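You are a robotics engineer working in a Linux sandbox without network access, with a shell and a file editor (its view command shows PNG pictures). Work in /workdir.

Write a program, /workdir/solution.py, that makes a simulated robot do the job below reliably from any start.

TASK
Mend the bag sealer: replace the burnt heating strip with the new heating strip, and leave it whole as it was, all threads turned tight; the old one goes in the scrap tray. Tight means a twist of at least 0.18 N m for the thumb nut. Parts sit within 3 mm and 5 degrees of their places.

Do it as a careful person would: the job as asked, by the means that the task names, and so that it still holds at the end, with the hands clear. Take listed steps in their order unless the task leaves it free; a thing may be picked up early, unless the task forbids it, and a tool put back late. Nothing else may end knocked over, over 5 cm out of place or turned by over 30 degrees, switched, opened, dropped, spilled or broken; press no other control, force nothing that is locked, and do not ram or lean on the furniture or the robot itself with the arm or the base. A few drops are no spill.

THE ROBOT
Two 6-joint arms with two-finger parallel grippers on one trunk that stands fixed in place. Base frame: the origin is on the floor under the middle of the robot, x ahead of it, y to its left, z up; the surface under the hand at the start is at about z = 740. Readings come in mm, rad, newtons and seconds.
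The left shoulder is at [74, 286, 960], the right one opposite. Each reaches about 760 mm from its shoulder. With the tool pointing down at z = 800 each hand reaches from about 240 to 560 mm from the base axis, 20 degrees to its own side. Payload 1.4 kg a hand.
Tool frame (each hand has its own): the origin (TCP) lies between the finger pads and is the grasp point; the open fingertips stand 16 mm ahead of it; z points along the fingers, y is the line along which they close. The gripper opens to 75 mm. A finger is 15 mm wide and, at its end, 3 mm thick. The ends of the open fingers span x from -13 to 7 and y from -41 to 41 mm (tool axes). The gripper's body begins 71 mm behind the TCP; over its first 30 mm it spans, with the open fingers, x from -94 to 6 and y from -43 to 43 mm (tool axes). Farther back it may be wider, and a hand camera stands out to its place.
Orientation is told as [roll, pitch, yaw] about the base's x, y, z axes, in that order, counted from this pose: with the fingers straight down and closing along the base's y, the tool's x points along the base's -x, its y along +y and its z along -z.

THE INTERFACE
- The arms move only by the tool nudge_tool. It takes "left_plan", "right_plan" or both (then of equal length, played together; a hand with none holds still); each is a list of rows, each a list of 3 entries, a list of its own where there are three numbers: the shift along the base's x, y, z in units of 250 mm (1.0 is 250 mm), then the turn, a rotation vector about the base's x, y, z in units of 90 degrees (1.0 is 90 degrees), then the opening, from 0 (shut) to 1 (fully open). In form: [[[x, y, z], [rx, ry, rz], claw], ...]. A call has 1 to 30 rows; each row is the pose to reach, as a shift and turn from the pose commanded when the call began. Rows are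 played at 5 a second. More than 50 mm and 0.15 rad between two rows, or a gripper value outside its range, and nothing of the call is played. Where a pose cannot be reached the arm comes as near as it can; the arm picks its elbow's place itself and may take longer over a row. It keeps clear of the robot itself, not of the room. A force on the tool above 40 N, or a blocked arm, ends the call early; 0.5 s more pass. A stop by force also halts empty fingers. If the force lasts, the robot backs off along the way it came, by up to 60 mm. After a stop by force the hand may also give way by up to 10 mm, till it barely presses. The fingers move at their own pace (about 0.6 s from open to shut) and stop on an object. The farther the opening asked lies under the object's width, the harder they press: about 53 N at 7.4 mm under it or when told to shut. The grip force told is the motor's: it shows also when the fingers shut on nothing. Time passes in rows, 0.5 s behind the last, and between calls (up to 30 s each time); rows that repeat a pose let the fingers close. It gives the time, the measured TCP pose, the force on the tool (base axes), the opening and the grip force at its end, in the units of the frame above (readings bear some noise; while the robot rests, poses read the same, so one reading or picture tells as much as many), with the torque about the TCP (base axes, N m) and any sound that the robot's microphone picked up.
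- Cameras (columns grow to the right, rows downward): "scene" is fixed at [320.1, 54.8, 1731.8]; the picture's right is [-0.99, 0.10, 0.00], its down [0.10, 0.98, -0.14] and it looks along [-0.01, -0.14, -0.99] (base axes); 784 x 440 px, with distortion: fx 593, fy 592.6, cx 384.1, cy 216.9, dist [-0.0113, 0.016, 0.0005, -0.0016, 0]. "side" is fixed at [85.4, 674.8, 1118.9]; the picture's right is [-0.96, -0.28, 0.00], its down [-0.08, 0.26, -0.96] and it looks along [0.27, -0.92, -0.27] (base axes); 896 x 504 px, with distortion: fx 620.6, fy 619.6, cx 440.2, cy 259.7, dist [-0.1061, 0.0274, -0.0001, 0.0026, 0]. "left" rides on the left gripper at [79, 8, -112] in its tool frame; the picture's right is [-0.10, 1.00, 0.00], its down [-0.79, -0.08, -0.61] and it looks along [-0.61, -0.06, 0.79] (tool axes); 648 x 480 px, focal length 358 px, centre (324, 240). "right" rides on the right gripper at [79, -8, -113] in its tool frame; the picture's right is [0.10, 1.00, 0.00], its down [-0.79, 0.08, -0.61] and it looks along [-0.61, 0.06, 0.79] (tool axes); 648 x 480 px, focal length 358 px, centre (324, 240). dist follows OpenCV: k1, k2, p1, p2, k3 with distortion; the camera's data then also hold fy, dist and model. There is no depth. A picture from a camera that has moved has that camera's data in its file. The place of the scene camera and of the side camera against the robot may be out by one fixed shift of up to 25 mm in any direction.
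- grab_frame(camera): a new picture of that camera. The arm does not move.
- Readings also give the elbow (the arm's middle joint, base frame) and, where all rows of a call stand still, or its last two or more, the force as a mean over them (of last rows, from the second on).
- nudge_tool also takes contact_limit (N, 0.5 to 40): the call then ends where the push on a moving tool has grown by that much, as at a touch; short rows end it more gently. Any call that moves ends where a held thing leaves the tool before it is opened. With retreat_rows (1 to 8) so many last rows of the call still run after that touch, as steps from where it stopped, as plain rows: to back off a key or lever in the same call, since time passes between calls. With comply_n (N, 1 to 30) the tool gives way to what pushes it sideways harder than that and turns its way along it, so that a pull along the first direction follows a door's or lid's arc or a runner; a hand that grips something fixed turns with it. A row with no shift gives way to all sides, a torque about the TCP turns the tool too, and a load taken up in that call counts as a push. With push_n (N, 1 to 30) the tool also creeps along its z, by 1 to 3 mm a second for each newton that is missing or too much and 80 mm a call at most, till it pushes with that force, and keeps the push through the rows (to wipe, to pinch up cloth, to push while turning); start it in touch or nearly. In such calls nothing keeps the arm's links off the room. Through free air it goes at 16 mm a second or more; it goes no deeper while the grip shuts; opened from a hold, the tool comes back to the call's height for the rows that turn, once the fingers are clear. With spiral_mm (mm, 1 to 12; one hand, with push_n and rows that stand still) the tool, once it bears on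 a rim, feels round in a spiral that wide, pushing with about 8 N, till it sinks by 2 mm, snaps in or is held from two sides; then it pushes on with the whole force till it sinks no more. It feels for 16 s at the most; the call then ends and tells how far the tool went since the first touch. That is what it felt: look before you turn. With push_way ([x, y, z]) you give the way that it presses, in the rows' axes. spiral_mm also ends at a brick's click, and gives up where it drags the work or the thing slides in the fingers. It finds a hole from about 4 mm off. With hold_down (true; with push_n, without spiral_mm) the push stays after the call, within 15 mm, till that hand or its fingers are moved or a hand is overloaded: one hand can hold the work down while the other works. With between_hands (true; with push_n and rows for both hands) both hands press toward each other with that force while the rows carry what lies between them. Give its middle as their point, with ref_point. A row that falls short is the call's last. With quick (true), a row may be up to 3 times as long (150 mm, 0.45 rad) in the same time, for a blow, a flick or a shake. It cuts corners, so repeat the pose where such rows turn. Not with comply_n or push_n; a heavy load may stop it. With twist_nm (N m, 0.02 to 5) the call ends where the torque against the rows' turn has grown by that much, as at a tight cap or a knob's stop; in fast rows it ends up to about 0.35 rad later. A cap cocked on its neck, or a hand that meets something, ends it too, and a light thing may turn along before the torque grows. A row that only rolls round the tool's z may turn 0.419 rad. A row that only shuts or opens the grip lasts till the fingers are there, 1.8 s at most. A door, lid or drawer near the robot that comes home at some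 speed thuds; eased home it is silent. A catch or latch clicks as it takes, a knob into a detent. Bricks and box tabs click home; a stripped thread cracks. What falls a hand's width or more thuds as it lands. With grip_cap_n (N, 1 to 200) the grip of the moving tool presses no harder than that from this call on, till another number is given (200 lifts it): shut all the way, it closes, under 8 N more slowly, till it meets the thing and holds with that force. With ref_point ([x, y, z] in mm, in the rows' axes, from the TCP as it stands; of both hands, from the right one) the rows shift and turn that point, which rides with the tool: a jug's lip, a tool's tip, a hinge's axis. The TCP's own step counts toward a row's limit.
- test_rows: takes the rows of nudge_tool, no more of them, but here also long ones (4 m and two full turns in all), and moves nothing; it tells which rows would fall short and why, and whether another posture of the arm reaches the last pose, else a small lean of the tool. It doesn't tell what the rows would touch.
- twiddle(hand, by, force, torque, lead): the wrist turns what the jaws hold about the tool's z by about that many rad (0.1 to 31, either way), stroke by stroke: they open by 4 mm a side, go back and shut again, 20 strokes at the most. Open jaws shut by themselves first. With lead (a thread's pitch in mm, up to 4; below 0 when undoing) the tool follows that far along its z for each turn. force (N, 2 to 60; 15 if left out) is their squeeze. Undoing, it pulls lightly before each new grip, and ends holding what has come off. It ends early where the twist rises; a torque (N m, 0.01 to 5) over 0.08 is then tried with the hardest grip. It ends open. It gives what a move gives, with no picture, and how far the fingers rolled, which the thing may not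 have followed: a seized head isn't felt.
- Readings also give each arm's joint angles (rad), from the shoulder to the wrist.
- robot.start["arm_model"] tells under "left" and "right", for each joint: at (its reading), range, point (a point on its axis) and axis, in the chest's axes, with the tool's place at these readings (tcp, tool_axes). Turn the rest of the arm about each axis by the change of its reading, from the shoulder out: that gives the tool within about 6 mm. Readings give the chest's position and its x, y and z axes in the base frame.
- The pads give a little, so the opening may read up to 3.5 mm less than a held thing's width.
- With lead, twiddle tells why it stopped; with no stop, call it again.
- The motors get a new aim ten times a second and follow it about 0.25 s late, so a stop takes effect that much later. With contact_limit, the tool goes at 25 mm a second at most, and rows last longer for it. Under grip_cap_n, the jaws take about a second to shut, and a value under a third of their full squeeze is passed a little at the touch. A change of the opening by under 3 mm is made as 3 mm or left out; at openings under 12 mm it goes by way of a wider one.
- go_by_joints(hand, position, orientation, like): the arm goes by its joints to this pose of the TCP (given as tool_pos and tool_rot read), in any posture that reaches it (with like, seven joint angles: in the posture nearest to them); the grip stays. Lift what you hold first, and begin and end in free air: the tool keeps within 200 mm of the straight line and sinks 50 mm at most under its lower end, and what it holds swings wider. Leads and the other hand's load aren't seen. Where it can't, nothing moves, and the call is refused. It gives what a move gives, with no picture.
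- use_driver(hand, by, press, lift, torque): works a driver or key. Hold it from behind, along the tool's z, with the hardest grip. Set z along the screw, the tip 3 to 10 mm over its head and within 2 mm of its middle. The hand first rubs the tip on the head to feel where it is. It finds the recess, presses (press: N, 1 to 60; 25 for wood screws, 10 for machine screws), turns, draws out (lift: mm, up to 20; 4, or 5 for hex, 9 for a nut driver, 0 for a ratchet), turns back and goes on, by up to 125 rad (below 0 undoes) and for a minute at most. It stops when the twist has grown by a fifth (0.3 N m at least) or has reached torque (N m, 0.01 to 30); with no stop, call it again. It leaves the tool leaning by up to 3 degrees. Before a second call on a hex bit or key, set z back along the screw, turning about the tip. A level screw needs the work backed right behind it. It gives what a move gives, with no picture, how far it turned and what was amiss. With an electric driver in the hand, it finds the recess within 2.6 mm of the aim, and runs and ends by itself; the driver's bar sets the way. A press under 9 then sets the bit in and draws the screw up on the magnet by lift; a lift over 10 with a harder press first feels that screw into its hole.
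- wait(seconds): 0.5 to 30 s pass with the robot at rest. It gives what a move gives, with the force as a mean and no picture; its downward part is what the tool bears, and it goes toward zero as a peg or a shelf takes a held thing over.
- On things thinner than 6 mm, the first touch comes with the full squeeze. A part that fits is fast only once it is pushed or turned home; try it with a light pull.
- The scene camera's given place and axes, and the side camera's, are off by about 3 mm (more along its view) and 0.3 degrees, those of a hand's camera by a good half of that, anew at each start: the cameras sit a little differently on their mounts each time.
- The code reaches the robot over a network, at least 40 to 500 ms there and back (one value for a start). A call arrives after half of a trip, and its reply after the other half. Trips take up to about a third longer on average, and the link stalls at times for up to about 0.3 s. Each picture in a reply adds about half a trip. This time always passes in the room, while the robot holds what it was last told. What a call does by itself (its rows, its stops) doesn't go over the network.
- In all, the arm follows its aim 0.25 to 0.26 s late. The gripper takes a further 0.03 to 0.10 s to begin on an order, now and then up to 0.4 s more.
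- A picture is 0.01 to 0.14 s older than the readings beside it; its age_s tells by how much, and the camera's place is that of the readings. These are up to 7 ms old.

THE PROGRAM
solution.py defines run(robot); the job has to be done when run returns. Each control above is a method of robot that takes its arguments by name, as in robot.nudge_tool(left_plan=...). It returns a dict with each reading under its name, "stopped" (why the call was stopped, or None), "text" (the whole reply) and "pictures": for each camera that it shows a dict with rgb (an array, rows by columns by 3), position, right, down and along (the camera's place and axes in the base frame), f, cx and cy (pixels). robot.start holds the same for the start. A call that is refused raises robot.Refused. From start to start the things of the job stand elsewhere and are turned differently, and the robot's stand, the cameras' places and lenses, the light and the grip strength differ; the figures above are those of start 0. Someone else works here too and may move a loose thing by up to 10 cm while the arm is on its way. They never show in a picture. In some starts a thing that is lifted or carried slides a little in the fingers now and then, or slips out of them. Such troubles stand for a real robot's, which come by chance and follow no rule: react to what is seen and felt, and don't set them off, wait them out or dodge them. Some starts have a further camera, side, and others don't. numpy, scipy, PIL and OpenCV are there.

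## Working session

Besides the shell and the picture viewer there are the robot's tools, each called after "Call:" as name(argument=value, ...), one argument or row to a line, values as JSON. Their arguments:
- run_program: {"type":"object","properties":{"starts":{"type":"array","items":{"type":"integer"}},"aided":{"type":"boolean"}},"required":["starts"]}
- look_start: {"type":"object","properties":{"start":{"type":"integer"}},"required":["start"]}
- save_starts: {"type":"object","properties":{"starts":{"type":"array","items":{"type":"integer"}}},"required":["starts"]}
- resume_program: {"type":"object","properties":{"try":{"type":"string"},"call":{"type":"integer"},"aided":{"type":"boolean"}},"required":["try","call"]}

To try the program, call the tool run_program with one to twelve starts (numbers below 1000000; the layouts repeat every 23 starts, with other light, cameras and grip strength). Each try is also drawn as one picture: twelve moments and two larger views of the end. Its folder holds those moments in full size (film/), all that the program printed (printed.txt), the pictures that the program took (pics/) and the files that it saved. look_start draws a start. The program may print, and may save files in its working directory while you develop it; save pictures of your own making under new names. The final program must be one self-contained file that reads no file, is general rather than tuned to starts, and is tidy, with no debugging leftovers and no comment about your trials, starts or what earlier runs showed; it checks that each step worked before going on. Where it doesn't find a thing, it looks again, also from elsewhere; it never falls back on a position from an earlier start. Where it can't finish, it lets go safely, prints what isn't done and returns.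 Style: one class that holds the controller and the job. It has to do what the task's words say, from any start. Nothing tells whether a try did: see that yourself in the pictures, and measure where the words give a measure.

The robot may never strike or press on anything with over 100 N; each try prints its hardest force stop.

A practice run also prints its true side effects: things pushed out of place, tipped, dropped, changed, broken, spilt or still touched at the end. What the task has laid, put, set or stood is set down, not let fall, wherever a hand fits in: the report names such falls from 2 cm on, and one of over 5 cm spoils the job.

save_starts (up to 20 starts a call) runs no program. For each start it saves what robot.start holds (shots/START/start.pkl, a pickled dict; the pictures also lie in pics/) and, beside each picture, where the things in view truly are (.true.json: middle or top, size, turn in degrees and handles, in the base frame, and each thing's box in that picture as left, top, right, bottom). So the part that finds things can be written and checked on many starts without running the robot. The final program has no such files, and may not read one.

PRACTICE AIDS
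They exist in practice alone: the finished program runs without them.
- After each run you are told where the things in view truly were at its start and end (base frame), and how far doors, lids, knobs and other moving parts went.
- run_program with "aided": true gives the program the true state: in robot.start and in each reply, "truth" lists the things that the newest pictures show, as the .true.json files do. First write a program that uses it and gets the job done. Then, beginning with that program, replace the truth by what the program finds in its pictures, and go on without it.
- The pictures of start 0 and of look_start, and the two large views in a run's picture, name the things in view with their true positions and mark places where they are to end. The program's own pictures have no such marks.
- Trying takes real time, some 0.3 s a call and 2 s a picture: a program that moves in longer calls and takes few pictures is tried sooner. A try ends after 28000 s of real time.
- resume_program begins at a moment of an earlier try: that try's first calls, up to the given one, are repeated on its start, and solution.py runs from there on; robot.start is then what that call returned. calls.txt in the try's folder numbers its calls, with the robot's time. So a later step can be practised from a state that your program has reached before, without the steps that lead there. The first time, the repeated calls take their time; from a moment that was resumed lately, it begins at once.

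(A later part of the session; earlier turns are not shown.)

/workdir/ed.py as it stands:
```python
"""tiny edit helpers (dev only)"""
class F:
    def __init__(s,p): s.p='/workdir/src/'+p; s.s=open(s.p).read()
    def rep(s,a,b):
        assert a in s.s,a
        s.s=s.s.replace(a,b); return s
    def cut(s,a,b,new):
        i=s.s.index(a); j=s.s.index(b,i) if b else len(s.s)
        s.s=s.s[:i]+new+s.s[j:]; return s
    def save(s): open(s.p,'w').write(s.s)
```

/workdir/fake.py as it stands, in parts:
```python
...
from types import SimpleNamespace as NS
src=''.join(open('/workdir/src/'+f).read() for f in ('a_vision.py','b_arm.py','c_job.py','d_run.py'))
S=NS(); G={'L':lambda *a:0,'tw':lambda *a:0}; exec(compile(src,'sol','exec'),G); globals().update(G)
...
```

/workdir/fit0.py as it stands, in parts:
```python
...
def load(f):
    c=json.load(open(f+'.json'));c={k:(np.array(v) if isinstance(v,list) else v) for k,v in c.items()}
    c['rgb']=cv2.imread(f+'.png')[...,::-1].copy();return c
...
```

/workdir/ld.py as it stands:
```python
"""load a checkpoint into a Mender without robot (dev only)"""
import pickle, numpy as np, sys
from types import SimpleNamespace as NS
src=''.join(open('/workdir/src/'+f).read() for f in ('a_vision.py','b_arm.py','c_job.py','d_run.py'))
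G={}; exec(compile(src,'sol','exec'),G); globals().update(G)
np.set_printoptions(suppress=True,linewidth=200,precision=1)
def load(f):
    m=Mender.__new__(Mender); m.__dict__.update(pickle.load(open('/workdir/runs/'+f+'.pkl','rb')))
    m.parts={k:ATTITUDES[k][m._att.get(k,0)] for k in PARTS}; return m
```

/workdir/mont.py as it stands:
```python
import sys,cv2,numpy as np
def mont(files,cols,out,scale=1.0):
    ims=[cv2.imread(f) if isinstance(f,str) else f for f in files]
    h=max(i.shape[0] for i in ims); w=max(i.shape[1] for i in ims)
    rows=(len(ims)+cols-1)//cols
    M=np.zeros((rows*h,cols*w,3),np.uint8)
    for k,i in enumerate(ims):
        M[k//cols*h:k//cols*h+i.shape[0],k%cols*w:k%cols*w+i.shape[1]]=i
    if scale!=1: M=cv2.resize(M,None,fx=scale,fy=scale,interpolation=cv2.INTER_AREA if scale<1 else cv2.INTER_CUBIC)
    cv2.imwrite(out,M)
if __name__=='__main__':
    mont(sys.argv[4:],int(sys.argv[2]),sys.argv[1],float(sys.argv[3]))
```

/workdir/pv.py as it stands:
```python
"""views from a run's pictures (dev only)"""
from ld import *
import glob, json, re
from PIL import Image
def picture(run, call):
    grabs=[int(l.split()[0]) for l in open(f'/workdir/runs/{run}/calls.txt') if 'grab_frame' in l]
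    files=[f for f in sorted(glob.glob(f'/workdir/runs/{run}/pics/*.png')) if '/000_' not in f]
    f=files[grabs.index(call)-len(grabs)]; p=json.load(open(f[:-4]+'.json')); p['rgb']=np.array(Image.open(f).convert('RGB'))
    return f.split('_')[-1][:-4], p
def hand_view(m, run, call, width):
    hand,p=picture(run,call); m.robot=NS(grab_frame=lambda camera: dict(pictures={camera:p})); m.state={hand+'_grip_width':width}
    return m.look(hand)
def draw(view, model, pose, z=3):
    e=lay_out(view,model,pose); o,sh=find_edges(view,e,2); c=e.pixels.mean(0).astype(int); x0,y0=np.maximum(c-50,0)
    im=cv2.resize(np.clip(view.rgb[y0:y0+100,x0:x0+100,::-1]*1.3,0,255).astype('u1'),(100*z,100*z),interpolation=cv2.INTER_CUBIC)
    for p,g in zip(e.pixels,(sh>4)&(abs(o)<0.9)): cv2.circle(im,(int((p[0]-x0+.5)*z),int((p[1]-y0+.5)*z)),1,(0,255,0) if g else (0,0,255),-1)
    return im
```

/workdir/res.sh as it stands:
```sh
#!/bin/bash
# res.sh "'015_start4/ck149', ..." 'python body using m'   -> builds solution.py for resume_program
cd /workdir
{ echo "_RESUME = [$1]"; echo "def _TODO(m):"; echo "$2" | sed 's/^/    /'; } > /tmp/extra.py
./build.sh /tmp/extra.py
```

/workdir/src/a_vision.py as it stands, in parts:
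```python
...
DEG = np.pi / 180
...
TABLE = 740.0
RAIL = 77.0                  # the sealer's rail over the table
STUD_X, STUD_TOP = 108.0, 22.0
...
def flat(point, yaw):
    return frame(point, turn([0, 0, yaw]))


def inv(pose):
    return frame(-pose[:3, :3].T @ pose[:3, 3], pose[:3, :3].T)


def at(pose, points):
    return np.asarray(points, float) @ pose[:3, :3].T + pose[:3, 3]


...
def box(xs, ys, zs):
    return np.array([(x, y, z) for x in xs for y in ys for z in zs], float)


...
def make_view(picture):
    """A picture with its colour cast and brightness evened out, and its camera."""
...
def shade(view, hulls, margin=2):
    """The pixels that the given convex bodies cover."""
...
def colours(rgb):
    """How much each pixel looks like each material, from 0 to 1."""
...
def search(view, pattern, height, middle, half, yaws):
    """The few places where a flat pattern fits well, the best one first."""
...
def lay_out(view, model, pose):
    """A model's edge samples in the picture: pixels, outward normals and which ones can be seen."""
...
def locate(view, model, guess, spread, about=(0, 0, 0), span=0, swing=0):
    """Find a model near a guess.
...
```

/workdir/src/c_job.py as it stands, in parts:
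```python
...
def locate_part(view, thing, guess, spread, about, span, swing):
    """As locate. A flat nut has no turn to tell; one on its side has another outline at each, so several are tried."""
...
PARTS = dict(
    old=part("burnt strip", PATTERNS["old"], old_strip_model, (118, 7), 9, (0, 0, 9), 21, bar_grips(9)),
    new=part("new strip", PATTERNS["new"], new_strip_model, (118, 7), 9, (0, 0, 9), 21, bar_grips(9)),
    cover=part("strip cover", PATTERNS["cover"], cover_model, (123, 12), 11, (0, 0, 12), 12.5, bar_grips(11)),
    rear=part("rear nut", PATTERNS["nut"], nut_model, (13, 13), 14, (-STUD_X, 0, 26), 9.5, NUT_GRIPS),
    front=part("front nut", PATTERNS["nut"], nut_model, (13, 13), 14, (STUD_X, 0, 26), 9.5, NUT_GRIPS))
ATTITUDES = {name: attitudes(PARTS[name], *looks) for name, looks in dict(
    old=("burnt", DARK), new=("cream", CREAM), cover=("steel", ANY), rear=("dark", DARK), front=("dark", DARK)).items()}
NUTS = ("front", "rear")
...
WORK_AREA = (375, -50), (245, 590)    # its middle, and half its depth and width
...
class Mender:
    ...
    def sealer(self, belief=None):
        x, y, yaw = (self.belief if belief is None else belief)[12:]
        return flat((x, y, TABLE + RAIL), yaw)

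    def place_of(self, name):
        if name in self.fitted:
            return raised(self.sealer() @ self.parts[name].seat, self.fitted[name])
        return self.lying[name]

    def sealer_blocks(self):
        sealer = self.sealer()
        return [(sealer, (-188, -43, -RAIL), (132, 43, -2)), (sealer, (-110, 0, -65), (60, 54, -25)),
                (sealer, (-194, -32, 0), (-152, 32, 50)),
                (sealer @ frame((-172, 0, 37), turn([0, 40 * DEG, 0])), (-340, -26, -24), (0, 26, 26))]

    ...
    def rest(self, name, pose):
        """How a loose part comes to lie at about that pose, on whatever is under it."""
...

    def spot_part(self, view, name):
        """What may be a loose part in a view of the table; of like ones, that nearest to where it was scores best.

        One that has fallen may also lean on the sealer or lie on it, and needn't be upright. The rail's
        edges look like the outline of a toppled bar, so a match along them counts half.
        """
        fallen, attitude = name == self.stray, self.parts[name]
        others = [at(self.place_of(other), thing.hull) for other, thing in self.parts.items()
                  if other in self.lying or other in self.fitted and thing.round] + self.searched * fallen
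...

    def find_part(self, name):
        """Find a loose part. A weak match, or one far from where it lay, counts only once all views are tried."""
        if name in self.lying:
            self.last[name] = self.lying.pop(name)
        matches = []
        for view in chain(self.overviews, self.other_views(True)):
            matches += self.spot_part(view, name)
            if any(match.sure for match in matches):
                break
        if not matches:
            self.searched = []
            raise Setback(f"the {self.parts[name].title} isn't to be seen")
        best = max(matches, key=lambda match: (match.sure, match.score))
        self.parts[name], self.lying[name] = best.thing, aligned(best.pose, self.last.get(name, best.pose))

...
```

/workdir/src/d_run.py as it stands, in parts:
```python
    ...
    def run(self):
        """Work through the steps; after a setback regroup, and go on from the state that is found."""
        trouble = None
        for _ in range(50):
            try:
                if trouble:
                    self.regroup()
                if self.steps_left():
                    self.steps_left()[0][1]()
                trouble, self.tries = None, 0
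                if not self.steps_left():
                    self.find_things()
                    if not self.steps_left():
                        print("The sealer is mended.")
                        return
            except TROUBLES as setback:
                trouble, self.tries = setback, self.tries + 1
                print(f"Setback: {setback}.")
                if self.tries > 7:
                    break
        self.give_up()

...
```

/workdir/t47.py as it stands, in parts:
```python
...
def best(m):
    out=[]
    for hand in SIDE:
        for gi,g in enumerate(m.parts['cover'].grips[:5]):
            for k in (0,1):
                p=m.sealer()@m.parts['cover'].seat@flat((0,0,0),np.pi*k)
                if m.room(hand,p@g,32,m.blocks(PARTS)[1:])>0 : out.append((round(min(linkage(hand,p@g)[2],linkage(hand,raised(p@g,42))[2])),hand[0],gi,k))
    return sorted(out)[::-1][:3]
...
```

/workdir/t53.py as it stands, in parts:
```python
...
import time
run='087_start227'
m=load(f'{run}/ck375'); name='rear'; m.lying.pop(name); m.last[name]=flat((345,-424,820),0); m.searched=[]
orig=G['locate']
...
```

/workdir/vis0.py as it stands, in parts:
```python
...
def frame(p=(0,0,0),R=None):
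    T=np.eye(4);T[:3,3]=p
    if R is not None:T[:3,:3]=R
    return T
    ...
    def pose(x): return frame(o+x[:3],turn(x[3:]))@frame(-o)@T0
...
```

```bash
cd /workdir && sed -n '/^def colours/,/^def /p;/^def search/,/^def /p;/^def slab/,/^def /p' src/a_vision.py; grep -n '"nut"\|nut=' src/a_vision.py; cat > t54.py <<'EOF'
from pv import *
from mont import mont
run='087_start227'
m=load(f'{run}/ck375'); name='rear'; m.lying.pop(name); m.last[name]=flat((345,-424,820),0); m.searched=[]
orig=G['locate']
def loc(view,model,guess,spread,about=(0,0,0),span=0,swing=0):
    if model is ATTITUDES[name][1].model:
        return max((orig(view,model,guess@flat((0,0,0),y*DEG),(*spread[:5],90),about,span) for y in range(0,180,36)),key=lambda f:f.share)
    return orig(view,model,guess,spread,about,span,swing)
G['locate']=loc; ims=[]
for k,v in enumerate(m.overviews):
    for x in m.spot_part(v,name):
        sh=x.score-0.3*(x.thing is PARTS[name])+0.12*np.log(10+np.linalg.norm((x.pose-m.last[name])[:2,3]))
        if sh<0.52: continue
        e=lay_out(v,x.thing.model,x.pose); mask=np.zeros(v.blind.shape,'u1'); cv2.fillConvexPoly(mask,cv2.convexHull((e.pixels*16).astype(np.int32)),1,shift=4); mask=cv2.erode(mask,np.ones((3,3),'u1'))>0
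        c=colours(v.rgb); d=np.maximum(c['dark'],c['brass'])[mask].mean()
        im=draw(v,x.thing.model,x.pose,2); cv2.putText(im,'%d %.0f,%.0f s%.2f d%.2f'%(k,*x.pose[:2,3],sh,d),(2,14),0,0.45,(0,255,255),1); ims.append(im)
mont(ims,6,'v/a.png')
EOF
python t54.py
```

```text
def colours(rgb):
    """How much each pixel looks like each material, from 0 to 1."""
    r, g, b = np.moveaxis(rgb, -1, 0)
    red, yellow, blue, light = (r - g) / (r + 10), (g - b) / (g + 10), (b - r) / (b + 10), (r + g + b) / 3
    peak, tint = rgb.max(-1), np.ptp(rgb, axis=-1) / (light + 25)
    grey, window = ramp(tint, 0.34, 0.22), np.ones((11, 11), np.uint8)
    ridge = light / (cv2.morphologyEx(light, cv2.MORPH_OPEN, window) + 1)
    groove = peak / (cv2.morphologyEx(peak, cv2.MORPH_CLOSE, window) + 1)
    bright = ramp(light / (cv2.blur(light, window.shape) + 1), 1.0, 1.2) * ramp(light, 100, 130)
    return dict(
        blue=ramp(blue, 0.22, 0.42) * ramp(b - g, 0, 10),
        steel=ramp(blue, 0.03, 0.08) * ramp(blue, 0.42, 0.3) * ramp(b - g, 0, 5),
        red=ramp(red, 0.36, 0.48),
        green=ramp((g - r) / (g + 10), 0.2, 0.35) * ramp(g - b, 0, 10),
        brown=ramp(red, 0.08, 0.16) * ramp(red, 0.48, 0.4) * ramp(yellow, 0.08, 0.18),
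        brass=ramp(yellow, 0.1, 0.3) * ramp(red, 0.3, 0.22) * ramp(red, -0.08, 0.0),
        cream=bright * ramp(ridge, 1.03, 1.15) * grey,
        dark=ramp(light, 125, 90) * grey,
        burnt=ramp(groove, 0.88, 0.68) * ramp(tint, 0.5, 0.32),
        table=ramp(light, 80, 110) * grey)


def top_view(view, height, middle, half, cell):
def search(view, pattern, height, middle, half, yaws):
    """The few places where a flat pattern fits well, the best one first."""
    cell, size = pattern.cell, pattern.size // pattern.cell * pattern.cell
    places, maps, seen = top_view(view, height, middle[:2], np.add(half, size), cell)
    seen = seen.astype(np.float32)
    u, v = np.meshgrid(*[np.arange(-size, size + 1e-6, cell)] * 2, indexing="ij")
    tried = []
    for yaw in yaws:
        x, y = u * np.cos(yaw) + v * np.sin(yaw), v * np.cos(yaw) - u * np.sin(yaw)
        score = 0
        for name, weight, zone in pattern.zones:
            inside = zone(x, y).astype(np.float32)
            there, shown = (cv2.matchTemplate(image, inside / inside.sum(), cv2.TM_CCORR)
                            for image in (maps[name] * seen, seen))
            score = score + weight * (there + 0.1 * (weight < 0)) / (shown + 0.1) * 1.1
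        peaks = (score > 0.3) & (score == cv2.dilate(score, np.ones((5, 5), np.uint8)))
        tried += [(score[i, j], flat(places[i + len(u) // 2, j + len(u) // 2], yaw))
                  for i, j in np.argwhere(peaks)[np.argsort(-score[peaks])[:20]]]
    return distinct(tried, np.zeros(3), (20, 10, 1))


def patch(a, b, x0=0):
def slab(colour, a, b, rim, cell):
    """The pattern of a rectangle of one colour. A pattern's zones are (colour, weight, which x, y)."""
    return SimpleNamespace(cell=cell, size=np.hypot(a, b) + 2 * rim, zones=[
        (colour, 1, patch(a, b)), (colour, -0.7, border(patch(a, b + cell), patch(a, b + rim))),
        (colour, -0.3, border(patch(a + cell, b), patch(a + 2 * rim, b)))])


PATTERNS = dict(
    sealer=SimpleNamespace(cell=4, size=190, zones=[
        ("blue", 0.7, border(patch(140, 17), patch(130, 32))), ("blue", 0.3, patch(28, 25, -157)),
        ("blue", -0.7, patch(126, 15)), ("blue", -0.3, patch(12, 40, 152))]),
    spares=slab("green", 160, 55, 16, 4), scrap=slab("red", 160, 55, 16, 4),
    new=slab("cream", 118, 6, 12, 2.5), old=slab("burnt", 118, 6, 12, 2.5), cover=slab("brown", 92, 11, 12, 3),
    nut=SimpleNamespace(cell=1.5, size=30, zones=[
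        ("dark", 0.7, border(disc(7), disc(12))), ("brass", 0.3, disc(5)), ("dark", -0.8, border(disc(19), disc(28)))]))


# ---------------------------------------------------------------- models of edges
#
# An edge sample is (point, tangent, colour, radius of a rounded edge). Seen from the camera, the
# inside lies on the left of the tangent. A model takes the camera's place in the thing's frame
# and lists (edge samples, convex bodies that may hide them).

def line(start, end, colour, step=3.0, radius=0.0):
242:    nut=SimpleNamespace(cell=1.5, size=30, zones=[
```

View /workdir/v/a.png

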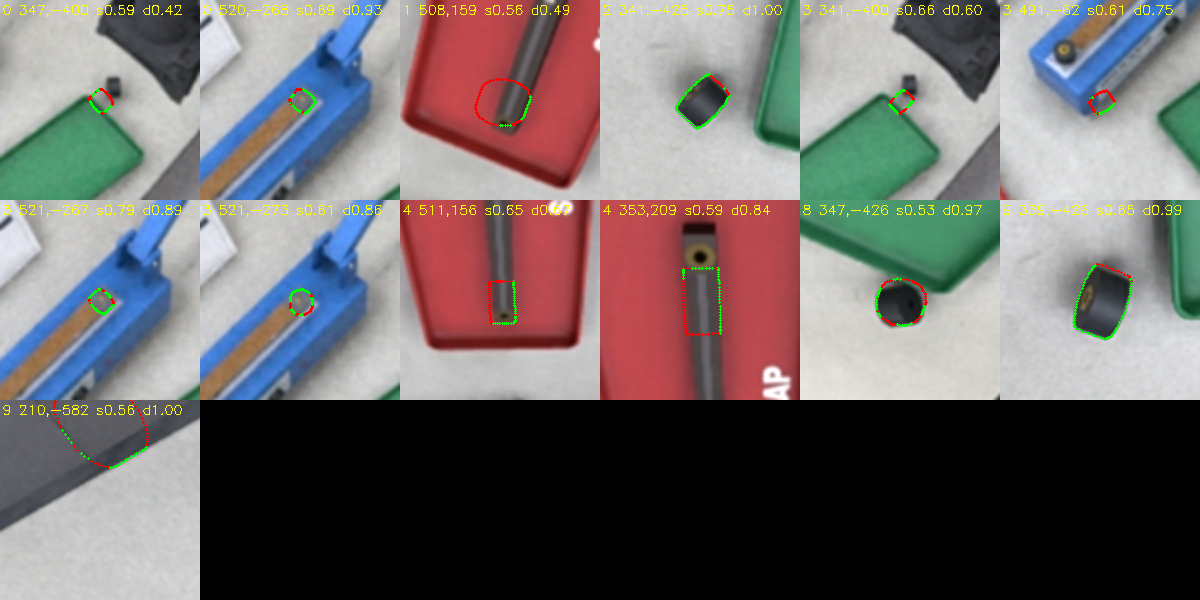

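```bash
cd /workdir && cat > t55.py <<'EOF'
from pv import *
import os
def light(v,thing,pose):
    core=(thing.hull-thing.hull.mean(0))*0.6+thing.hull.mean(0)
    mask=shade(v,[at(pose,core)],0)>0
    return np.median(v.rgb[mask].mean(-1)) if mask.any() and not (v.blind[mask]>0).mean()>0.3 else None
for d in sorted(glob.glob('runs/087_*')):
    cks=sorted(glob.glob(d+'/ck*.pkl'),key=lambda f:int(f.split('ck')[-1][:-4]))
    # a last overview with loose nuts: use the scene pictures taken while both nuts lie loose
    run=d[5:]; lg=open(d+'/log.txt').read(); out=[]
    n=[int(x) for x in re.findall(r'CHECKPOINT lift (\d+)',lg)]
    calls=[int(l.split()[0]) for l in open(d+'/calls.txt') if 'grab_frame' in l]
    for f in cks:
        m=load(f[5:-4])
        if 'old' not in m.fitted and 'new' not in m.fitted and 'front' in m.lying and 'rear' in m.lying: break
    k=int(f.split('ck')[-1][:-4])
    for c in [c for c in calls if c>k][:6]:
        cam,p=picture(run,c)
        if cam!='scene': continue
        v=make_view(p); v.pose=m.correction@v.pose
        for name in NUTS:
            fd=locate(v,nut_model,m.lying[name],(5,5,.5,.1,.1,2),span=8)
            out.append('%s %.0f(%.2f)'%(name[0],light(v,PARTS[name],fd.pose) or -1,fd.share))
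        out.append('coverend %.0f'%light(v,ATTITUDES['rear'][2],m.lying['cover']@frame((-108,0,12))))
        break
    print(run,out)
run='087_start227'
m=load(f'{run}/ck375'); name='rear'; m.lying.pop(name); m.last[name]=flat((345,-424,820),0); m.searched=[]
orig=G['locate']
def loc(view,model,guess,spread,about=(0,0,0),span=0,swing=0):
    if model is ATTITUDES[name][1].model:
        return max((orig(view,model,guess@flat((0,0,0),y*DEG),(*spread[:5],90),about,span) for y in range(0,180,36)),key=lambda f:f.share)
    return orig(view,model,guess,spread,about,span,swing)
G['locate']=loc
for k,v in enumerate(m.overviews):
    for x in m.spot_part(v,name):
        sh=x.score-0.3*(x.thing is PARTS[name])+0.12*np.log(10+np.linalg.norm((x.pose-m.last[name])[:2,3]))
        if sh>0.45: print('%d %.0f,%.0f s%.2f L%.0f;'%(k,*x.pose[:2,3],sh,light(v,x.thing,x.pose) or -1),end=' ')
EOF
python t55.py
```

```text
087_start226 ['f 79(0.90)', 'r 64(0.90)', 'coverend 164']
087_start227 ['f 71(0.88)', 'r 57(0.76)', 'coverend 128']
087_start228 ['f 107(0.76)', 'r 61(0.90)', 'coverend 147']
087_start229 ['f 83(0.89)', 'r 66(0.88)', 'coverend 117']
087_start230 ['f 86(0.89)', 'r 79(0.79)', 'coverend 149']
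087_start231 ['f 61(0.81)', 'r 60(0.89)', 'coverend 173']
087_start232 ['f 74(0.90)', 'r 72(0.73)', 'coverend 90']
087_start233 ['f 75(0.85)', 'r 60(0.90)', 'coverend 169']
087_start234 ['f 59(0.89)', 'r 51(0.90)', 'coverend 120']
087_start235 ['f 63(0.78)', 'r 84(0.83)', 'coverend 98']
087_start236 ['f 181(0.16)', 'r 289(0.00)', 'coverend 183']
087_start239 ['f 72(0.90)', 'r 54(0.90)', 'coverend 214']
0 347,-400 s0.59 L102; 0 493,-48 s0.49 L71; 0 520,-268 s0.69 L90; 1 508,159 s0.56 L70; 1 333,217 s0.49 L61; 1 475,170 s0.50 L73; 2 341,-425 s0.75 L48; 2 213,-589 s0.47 L76; 3 341,-400 s0.66 L95; 3 491,-62 s0.61 L78; 3 521,-267 s0.79 L91; 3 521,-273 s0.61 L93; 4 511,156 s0.65 L59; 4 353,209 s0.59 L62; 8 347,-426 s0.53 L26; 8 344,-380 s0.49 L33; 9 339,-426 s0.65 L47; 9 210,-582 s0.56 L73; 9 210,-593 s0.45 L73; 
```

```bash
cd /workdir && cat > /tmp/e8.py <<'EOF'
import sys; sys.path.insert(0,'/workdir')
from ed import F
F('c_job.py').cut('''    def spot_part(self, view, name):''','''    def find_part(self, name):''','''    def trust(self, name, found):
        """How much a match of a part in its present attitude counts, from 0 to 1.

        A toppled one is a bare outline: the rail's edges look like that of a bar, a stud and many a
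        shadow like that of a nut.
        """
        thing, pose = self.parts[name], inv(self.sealer()) @ found.pose
        share = found.share * min(1, 2.5 * found.visible)
        if thing is PARTS[name]:
            return share
        if name in NUTS:
            return (share - 0.15 * (not thing.round)) * (np.hypot(abs(pose[0, 3]) - STUD_X, pose[1, 3]) > 12)
        return share / 2 if pose[2, 3] > 2 * thing.depth + 8 - RAIL and abs(pose[1, 0]) < 3 * DEG else share

    def spot_part(self, view, name):
        """What may be a loose part in a view of the table; of like ones, that nearest to where it was scores best.

        One that has fallen may also lean on the sealer or lie on it, and needn't be upright.
        """
        fallen, attitude = name == self.stray, self.parts[name]
        others = [at(self.place_of(other), thing.hull) for other, thing in self.parts.items()
                  if other in self.lying or other in self.fitted and thing.round] + self.searched * fallen
        body = [at(pose, box(*zip(low, high))) for pose, low, high in self.sealer_blocks()]
        matches = []
        for thing, height in product(ATTITUDES[name], (2, RAIL / 2, RAIL + 5)) if fallen else [(attitude, 2)]:
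            self.parts[name] = thing
            hidden = shade(view, others + body[0 if height == 2 else 2:], 0)
            open_view = SimpleNamespace(**{**vars(view), "blind": view.blind | hidden})
            for place in search(open_view, thing.pattern, TABLE + height + thing.depth, *WORK_AREA,
                                [0] if thing.round else np.arange(0, 180, max(2, 200 // thing.half[0])) * DEG):
                guess = self.rest(name, place)
                if abs(guess[2, 3] - place[2, 3]) < 25:
                    found = locate_part(open_view, thing, guess, (5, 5, 0.5, 0.1, 0.1, 2), (0, 0, 0), 6, 2)
                    share = self.trust(name, found)
                    distance = np.linalg.norm((found.pose - self.last.get(name, found.pose))[:2, 3])
                    if share > (0.6 if thing.round else 0.35):
                        matches.append(SimpleNamespace(
                            thing=thing, pose=found.pose, sure=share > 0.55 and distance < 140,
                            score=share + 0.3 * (thing is PARTS[name]) - 0.12 * np.log(10 + distance)))
        self.parts[name] = attitude
        return matches

''').save()
F('d_run.py').rep('if self.tries > 7:','if self.tries > 10:').save()
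EOF
python /tmp/e8.py; grep -n "^RAIL\|^TABLE\|RAIL *=\|RAIL,.*=" src/a_vision.py | head -3; cat > t53.py <<'EOF'
from pv import *
import time
run='087_start227'
m=load(f'{run}/ck375'); name='rear'; m.lying.pop(name); m.last[name]=flat((345,-424,820),0); m.searched=[]
for k,v in enumerate(m.overviews):
    t=time.process_time(); ms=m.spot_part(v,name)
    if ms: print(k,'%.1fs'%(time.process_time()-t),' '.join('[%d %.0f,%.0f,%.0f %s %.2f]'%([a is x.thing for a in ATTITUDES[name]].index(True),*x.pose[:3,3],x.sure,x.score) for x in ms))
EOF
python t53.py; cat t40.py | head -30
```

```text
21:TABLE = 740.0
22:RAIL = 77.0                  # the sealer's rail over the table
0 1.5s [1 347,-400,766 False 0.01]
1 1.6s [1 508,159,770 False -0.36]
2 1.6s [1 341,-425,766 True 0.29]
3 1.6s [1 341,-400,766 False 0.09] [1 491,-62,766 False -0.26]
4 1.7s [1 511,156,779 False -0.27] [1 353,209,779 False -0.33]
8 1.7s [1 347,-426,766 False 0.07]
9 1.6s [1 339,-426,766 False 0.16] [1 210,-582,766 False -0.24]
import sys, json, cv2
from fake import *
def pic(f):
    d=json.load(open(f+'.json')); d={k:(np.array(v) if isinstance(v,list) else v) for k,v in d.items()}; d['rgb']=cv2.imread(f+'.png')[...,::-1].copy(); return d
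def pp(T): return '%s %s' % (T[:3, 3].round(1), (Rotation.from_matrix(T[:3, :3]).as_euler('xyz') / DEG).round(1))
if __name__=='__main__':
    m=Fake(12); m.survey(); R='runs/072_start219/pics/'
    m.fitted={'old':0.}; m.stray='cover'
    m.lying['front']=flat((352,288,754),0); m.lying['rear']=flat((297,81,754),0)
    for f in ('167_scene','182_scene','225_scene'):
        p=pic(R+f); m.robot.grab_frame=lambda camera:dict(pictures={camera:p})
        m.correction=np.eye(4); v=m.look_down(); seen=Mender.spot_sealer(m,v); v.pose=m.sealer()@inv(level(seen,(0,0,0)))@v.pose
        m.last['cover']=flat((380,-40,860),-1.7)
        for x in m.spot_part(v,'cover'): print(f,[a is x.thing for a in ATTITUDES['cover']].index(True),pp(x.pose),x.sure,round(x.score,2), 'share',round(x.score-0.3*(x.thing is PARTS['cover'])+0.12*np.log(10+np.linalg.norm((x.pose-m.last['cover'])[:2,3])),2))
```

```bash
cd /workdir && python - <<'EOF'
from ed import F
F('c_job.py').rep('''        return share / 2 if pose[2, 3] > 2 * thing.depth + 8 - RAIL and abs(pose[1, 0]) < 3 * DEG else share''','''        return share / 2 if RAIL + pose[2, 3] - thing.depth > 12 and abs(pose[1, 0]) < 3 * DEG else share''').save()
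EOF
./res.sh "'087_start227/ck375'" "m.lying.pop('rear'); m.last['rear']=flat((345,-424,820),0); m.tries=1; m.regroup(); m.run()"
```

```text
(no output)
```

Call:
resume_program(
  try="087_start227",
  call=375,
)

```text
start 227: the program ran to its end; ended at 2430 s after 1026 calls; force stops 0; side effects: sealer arm is still touched; picture: runs/088_start227/film.png
truly, at the start (base frame, mm): bag sealer middle [531.0, -188.0, 803.0], turned -92.0 degrees; new heating strip middle [345.0, -244.0, 748.0], turned 82.0 degrees; strip cover middle [536.0, -160.0, 823.0], turned -92.0 degrees; thumb nut middle [540.0, -52.0, 836.0], turned -92.0 degrees; thumb nut middle [532.0, -268.0, 836.0], turned -92.0 degrees; burnt heating strip middle [536.0, -160.0, 821.0], turned -92.0 degrees; scrap tray top [433.0, 180.0, 744.0], turned 162.0 degrees; spares tray middle [350.0, -227.0, 748.0], turned -102.0 degrees; sealer arm middle [525.0, -462.0, 958.0], turned to 140.0 degrees (shut 0.0, open 140.0); scrap tray middle [433.0, 180.0, 748.0], turned 162.0 degrees
truly, at the end (base frame, mm): bag sealer middle [530.0, -188.0, 803.0], turned -92.0 degrees; new heating strip middle [534.0, -160.0, 821.0], turned 88.0 degrees; strip cover middle [536.0, -160.0, 823.0], turned -92.0 degrees; thumb nut middle [538.0, -52.0, 836.0], turned -110.0 degrees; thumb nut middle [338.0, -607.0, 747.0], turned 134.0 degrees; burnt heating strip middle [445.0, 179.0, 748.0], turned 162.0 degrees; scrap tray top [433.0, 180.0, 744.0], turned 162.0 degrees; sealer arm middle [527.0, -462.0, 959.0], turned to 139.7 degrees (shut 0.0, open 140.0); spares tray middle [351.0, -225.0, 748.0], turned -101.0 degrees; scrap tray middle [433.0, 180.0, 748.0], turned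 162.0 degrees
truly, parts that move: sealer arm turns from 0 (shut) to 140 (open) degrees: 140 at the start, 139.7 to 140 on the way, 139.7 at the end
resume 087_start227/ck375.pkl 1.2
Setback: the rear nut slipped out of the fingers.
Setback: the fingers don't get around the rear nut.
Setback: the fingers don't get around the rear nut.
Setback: the fingers don't get around the rear nut.
Setback: the fingers don't get around the rear nut.
Setback: the fingers don't get around the rear nut.
Setback: the fingers don't get around the rear nut.
Setback: the fingers don't get around the rear nut.
Setback: the fingers don't get around the rear nut.
Setback: the fingers don't get around the rear nut.
Setback: the fingers don't get around the rear nut.
Setback: the fingers don't get around the rear nut.
Setback: the fingers don't get around the rear nut.
Setback: the fingers don't get around the rear nut.
Setback: the fingers don't get around the rear nut.
Setback: the fingers don't get around the rear nut.
Setback: the fingers don't get around the rear nut.
Setback: the fingers don't get around the rear nut.
Setback: the fingers don't get around the rear nut.
Setback: the fingers don't get around the rear nut.
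Setback: the fingers don't get around the rear nut.
Setback: the fingers don't get around the rear nut.
Setback: the fingers don't get around the rear nut.
Setback: the fingers don't get around the rear nut.
Setback: no free way for the right hand.
Setback: no free way for the right hand.
Setback: the right arm refused a move: 1.056 is not a number from 0 to 1.
Setback: the right arm refused a move: 1.056 is not a number from 0 to 1.
Setback: the right arm refused a move: 1.056 is not a number from 0 to 1.
Setback: the right arm refused a move: 1.056 is not a number from 0 to 1.
Setback: the right arm refused a move: 1.056 is not a number from 0 to 1.
Setback: the right arm refused a move: 1.056 is not a number from 0 to 1.
Setback: the right arm refused a move: 1.056 is not a number from 0 to 1.
Setback: the right arm refused a move: 1.056 is not a number from 0 to 1.
Not done: pick up the rear nut; screw the rear nut on.
cpu 356
```

```bash
cd /workdir && grep -n "SETBACK\|STRAY\|EXAM\|spot \|> park\|> fetch\|> recover\|> screw\|  roll\|CHECKPOINT put" runs/088_start227/log.txt | uniq -f2 | sed -e "s/shift.*'new': '/new /" -e 's/truth \[\]//' | cut -c1-170 | awk 'NR<=42 || NR>118' | head -80
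```

```text
78: 776.5 #380    STRAY rear (7.0, 13) [ 339.9 -425.6  766.1] [-0.  0. 45.] 
81: 776.5 #380 > recover
94: 788.2 #383    EXAMINED rear (7.0, 13) 26.0  [ 339.2 -426.1  766. ] [ 0.   0.  44.2]
96: 788.2 #383    roll ('right', '[ 336.9 -428.4  764.7] [-180.    25.  -135.8]', '[ 295.6 -575.   760.6] [ 0. 55.  0.]') cpu 2.27
113: 805.7 #391 !! SETBACK put the rear nut slipped out of the fingers
190: 813.4 #398    STRAY rear (13, 13) [ 339.8 -544.1  753.8] [0. 0. 0.] 
205: 848.4 #422 > recover
218: 854.8 #425    EXAMINED rear (13, 13) 14.0  [ 339.2 -544.2  754. ] [  0.    0.  -41.1]
220: 854.8 #425    roll ('right', '[ 337.7 -551.8  756.4] [180.  -30.   78.8]', '[ 295.2 -594.8  756.2] [ -0. -75.  45.]') cpu 0.21
228: 864.6 #431 !! SETBACK approach the fingers don't get around the rear nut
308: 872.1 #438    STRAY rear (13, 13) [ 339.6 -543.9  753.8] [ -0.   0. 180.] 
323: 908.2 #462 > recover
336: 914.8 #465    EXAMINED rear (13, 13) 14.0  [ 339.5 -544.7  754. ] [  0.    0.  -41.1]
338: 914.8 #465    roll ('right', '[ 338.  -552.3  756.4] [180.  -30.   78.8]', '[ 295.2 -594.8  756.2] [ -0. -75.  45.]') cpu 0.23
346: 924.6 #471 !! SETBACK approach the fingers don't get around the rear nut
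427: 932.4 #478    STRAY rear (13, 13) [ 339.4 -544.3  753.8] [  -0.   -0. -180.] 
442: 968.6 #502 > recover
455: 975.4 #505    EXAMINED rear (13, 13) 14.0  [ 340.1 -543.1  754. ] [   0.     0.  -101.2]
457: 975.4 #505    roll ('right', '[ 338.6 -550.7  756.4] [180. -30.  79.]', '[ 295.2 -594.8  756.2] [ -0. -75.  45.]') cpu 0.2
465: 982.2 #511 !! SETBACK approach the fingers don't get around the rear nut
545: 989.7 #518    STRAY rear (13, 13) [ 338.7 -543.9  754. ] [   0.   -0. -180.] 
560:1025.9 #542 > recover
573:1032.3 #545    EXAMINED rear (13, 13) 14.0  [ 339.4 -544.1  754. ] [  0.    0.  -41.2]
575:1032.3 #545    roll ('right', '[ 337.9 -551.7  756.4] [180.  -30.   78.9]', '[ 295.2 -594.8  756.2] [ -0. -75.  45.]') cpu 0.2
583:1042.0 #551 !! SETBACK approach the fingers don't get around the rear nut
663:1049.8 #558    STRAY rear (13, 13) [ 339.4 -543.8  753.9] [  -0.    0. -180.] 
678:1085.9 #582 > recover
691:1092.2 #585    EXAMINED rear (13, 13) 14.0  [ 339.1 -544.3  754. ] [  0.    0.  -41.1]
693:1092.2 #585    roll ('right', '[ 334.5 -540.2  757.5] [180.   40.  138.8]', '[ 304.8 -585.2  756.2] [ 0. 75. 45.]') cpu 0.17
712:1113.7 #599 CHECKPOINT put 599
714:1113.7 #599 > recover
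726:1119.8 #601    EXAMINED rear (7.0, 13) 26.0  [ 308.5 -592.3  766. ] [ 0.   0.  45.2]
728:1119.8 #601    roll ('right', '[ 311.3 -589.4  764.5] [-180.   -10.  -134.8]', '[ 292.5 -597.5  760.6] [  0. -55.  45.]') cpu 0.89
752:1145.0 #616 CHECKPOINT put 616
754:1145.0 #616 > recover
766:1148.8 #618    EXAMINED rear (13, 13) 14.0  [ 296.5 -596.1  754. ] [ 0.   0.  57.5]
768:1148.8 #618    roll ('right', '[ 304.2 -594.9  756.4] [ 180.   -30.  -171.4]', '[ 295.2 -594.8  756.2] [ -0. -75.  45.]') cpu 1.61
777:1167.7 #625 !! SETBACK approach the fingers don't get around the rear nut
858:1179.9 #633    STRAY rear (13, 13) [ 296.8 -595.7  753.9] [ 0. -0.  0.] 
861:1179.9 #633 > recover
873:1192.2 #635    EXAMINED rear (13, 13) 14.0  [ 296.9 -597.7  754. ] [  0.    0.  -51.3]
875:1192.2 #635    roll ('right', '[ 304.6 -596.6  756.4] [-180.   -30.  -171.5]', '[ 295.2 -549.8  756.2] [ -0. -75.  45.]') cpu 3.07
2421:2027.8 #1146 !! SETBACK approach the fingers don't get around the rear nut
2501:2035.6 #1153    STRAY rear (13, 13) [ 327.3 -606.2  754. ] [  -0.   -0. -180.] 
2516:2071.8 #1177 > recover
2529:2078.6 #1180    EXAMINED rear (13, 13) 14.0  [ 327.7 -609.   754. ] [  0.    0.  -48.9]
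2531:2078.6 #1180    roll ('right', '[ 325.2 -616.3  756.4] [180.  -30.   70.9]', '[ 325.2 -609.8  756.2] [ -0. -75.  45.]') cpu 0.25
2539:2088.4 #1186 !! SETBACK approach the fingers don't get around the rear nut
2617:2096.2 #1193    STRAY rear (13, 13) [ 326.9 -606.9  753.8] [ -0.  -0. 180.] 
2632:2132.8 #1217 > recover
2645:2139.6 #1220    EXAMINED rear (13, 13) 14.0  [ 327.7 -608.   754. ] [  0.   0. -49.]
2647:2139.6 #1220    roll ('right', '[ 325.2 -615.3  756.4] [180. -30.  71.]', '[ 325.2 -609.8  756.2] [ -0. -75.  45.]') cpu 0.23
2655:2149.4 #1226 !! SETBACK approach the fingers don't get around the rear nut
2733:2157.4 #1233    STRAY rear (13, 13) [ 327.3 -606.3  754. ] [   0.    0. -180.] 
2748:2193.1 #1257 > recover
2761:2199.7 #1260    EXAMINED rear (13, 13) 14.0  [ 327.7 -608.1  754. ] [  0.    0.  -48.9]
2763:2199.7 #1260    roll ('right', '[ 325.2 -615.4  756.4] [180. -30.  71.]', '[ 325.2 -609.8  756.2] [ -0. -75.  45.]') cpu 0.22
2771:2209.6 #1266 !! SETBACK approach the fingers don't get around the rear nut
2851:2217.8 #1273    STRAY rear (13, 13) [ 327.8 -606.5  753.8] [ -0.  -0. 180.] 
2866:2255.0 #1297 > recover
2880:2263.0 #1301    EXAMINED rear (13, 13) 14.0  [ 327.5 -605.6  754. ] [   0.     0.  -128.9]
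2882:2263.0 #1301    roll ('right', '[ 325.  -612.9  756.4] [180.  -30.   71.2]', '[ 325.2 -609.8  756.2] [ -0. -75.  45.]') cpu 0.22
2890:2270.5 #1307 !! SETBACK approach the fingers don't get around the rear nut
2969:2278.6 #1314    STRAY rear (13, 13) [ 327.3 -606.4  754. ] [   0.    0. -180.] 
2984:2315.2 #1338 > recover
2997:2321.9 #1341    EXAMINED rear (13, 13) 14.0  [ 327.9 -608.1  754. ] [  0.    0.  -48.9]
2999:2321.9 #1341    roll ('right', '[ 323.9 -603.5  757.5] [-180.   40.  131.]', '[ 325.2 -609.8  756.2] [   0.   75. -135.]') cpu 0.18
3020:2345.7 #1357 CHECKPOINT put 1357
3022:2345.7 #1357 > recover
3034:2349.4 #1359    EXAMINED rear (7.0, 13) 26.0  [ 327.9 -611.8  766. ] [ 0.   0.  49.3]
3036:2349.4 #1359    roll ('right', '[ 325.8 -614.3  764.7] [-180.    25.  -130.7]', '[ 322.5 -612.5  760.6] [   0.   55. -135.]') cpu 1.3
3061:2383.6 #1375 CHECKPOINT put 1375
3063:2383.6 #1375 > recover
3076:2392.9 #1378    EXAMINED rear (13, 13) 14.0  [ 323.9 -613.   754. ] [ 0.   0.  27.5]
3078:2392.9 #1378    roll ('right', '[ 331.6 -611.6  756.4] [-180.   -30.  -169.9]', '[ 323.2 -605.   756.2] [  0. -75.   0.]') cpu 4.13
3088:2416.3 #1386 !! SETBACK approach the fingers don't get around the rear nut
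3097:2419.5 #1389 !! SETBACK find_things no free way for the right hand
3109:2425.7 #1393 !! SETBACK regroup the right arm refused a move: 1.056 is not a number from 0 to 1
```

```bash
cd /workdir && ls && wc -l src/*.py
```

```text
__pycache__
a_vision_old.py
build.sh
calib.py
cases.pkl
crop.py
dev.py
dims.py
e2.py
e3.py
e4.py
e5.py
e6.py
e7.py
e8.py
e9.py
e_1.py
e_2.py
e_3.py
e_4.py
e_5.py
ed.py
fake.py
fakeall.sh
fit0.py
fix1.py
fix2.py
fix3.py
fix4.py
fix5.py
fix6.py
fix7.py
fix8.py
kin.py
ld.py
lg.sh
lib0.py
mc.py
mc2.py
mc2all.sh
mc3.py
mc3all.sh
mcall.sh
mont.py
pics
pv.py
res.sh
runs
sb.sh
shots
solution.py
src
src_bak1
src_bak10
src_bak11
src_bak12
src_bak13
src_bak14
src_bak15
src_bak16
src_bak17
src_bak2
src_bak3
src_bak4
src_bak5
src_bak6
src_bak7
src_bak8
src_bak9
start0
summ.py
t1.pkl
t1.py
t10.py
t11.py
t12.py
t13.py
t14.py
t15.py
t16.py
t17.py
t18.py
t19.py
t2.pkl
t2.py
t20.py
t21.py
t22.py
t23.py
t24.py
t25.py
t26.py
t27.py
t28.py
t29.py
t3.py
t30.py
t31.py
t32.py
t33.py
t34.py
t35.py
t36.py
t37.py
t38.py
t39.py
t3b.py
t4.py
t40.py
t41.py
t42.py
t43.py
t44.py
t45.py
t46.py
t47.py
t48.py
t49.py
t5.py
t50.py
t51.py
t52.py
t53.py
t54.py
t55.py
t6.py
t7.py
t8.py
t9.py
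tidy1.py
tidy2.py
v
vis0.py
x1.py
x1.txt
x2.txt
x3.txt
x4.txt
x_drag.py
x_force.py
x_ready.py
   438 src/a_vision.py
   126 src/b_arm.py
  1302 src/c_job.py
   116 src/d_run.py
   156 src/z_dev.py
  2138 total
```

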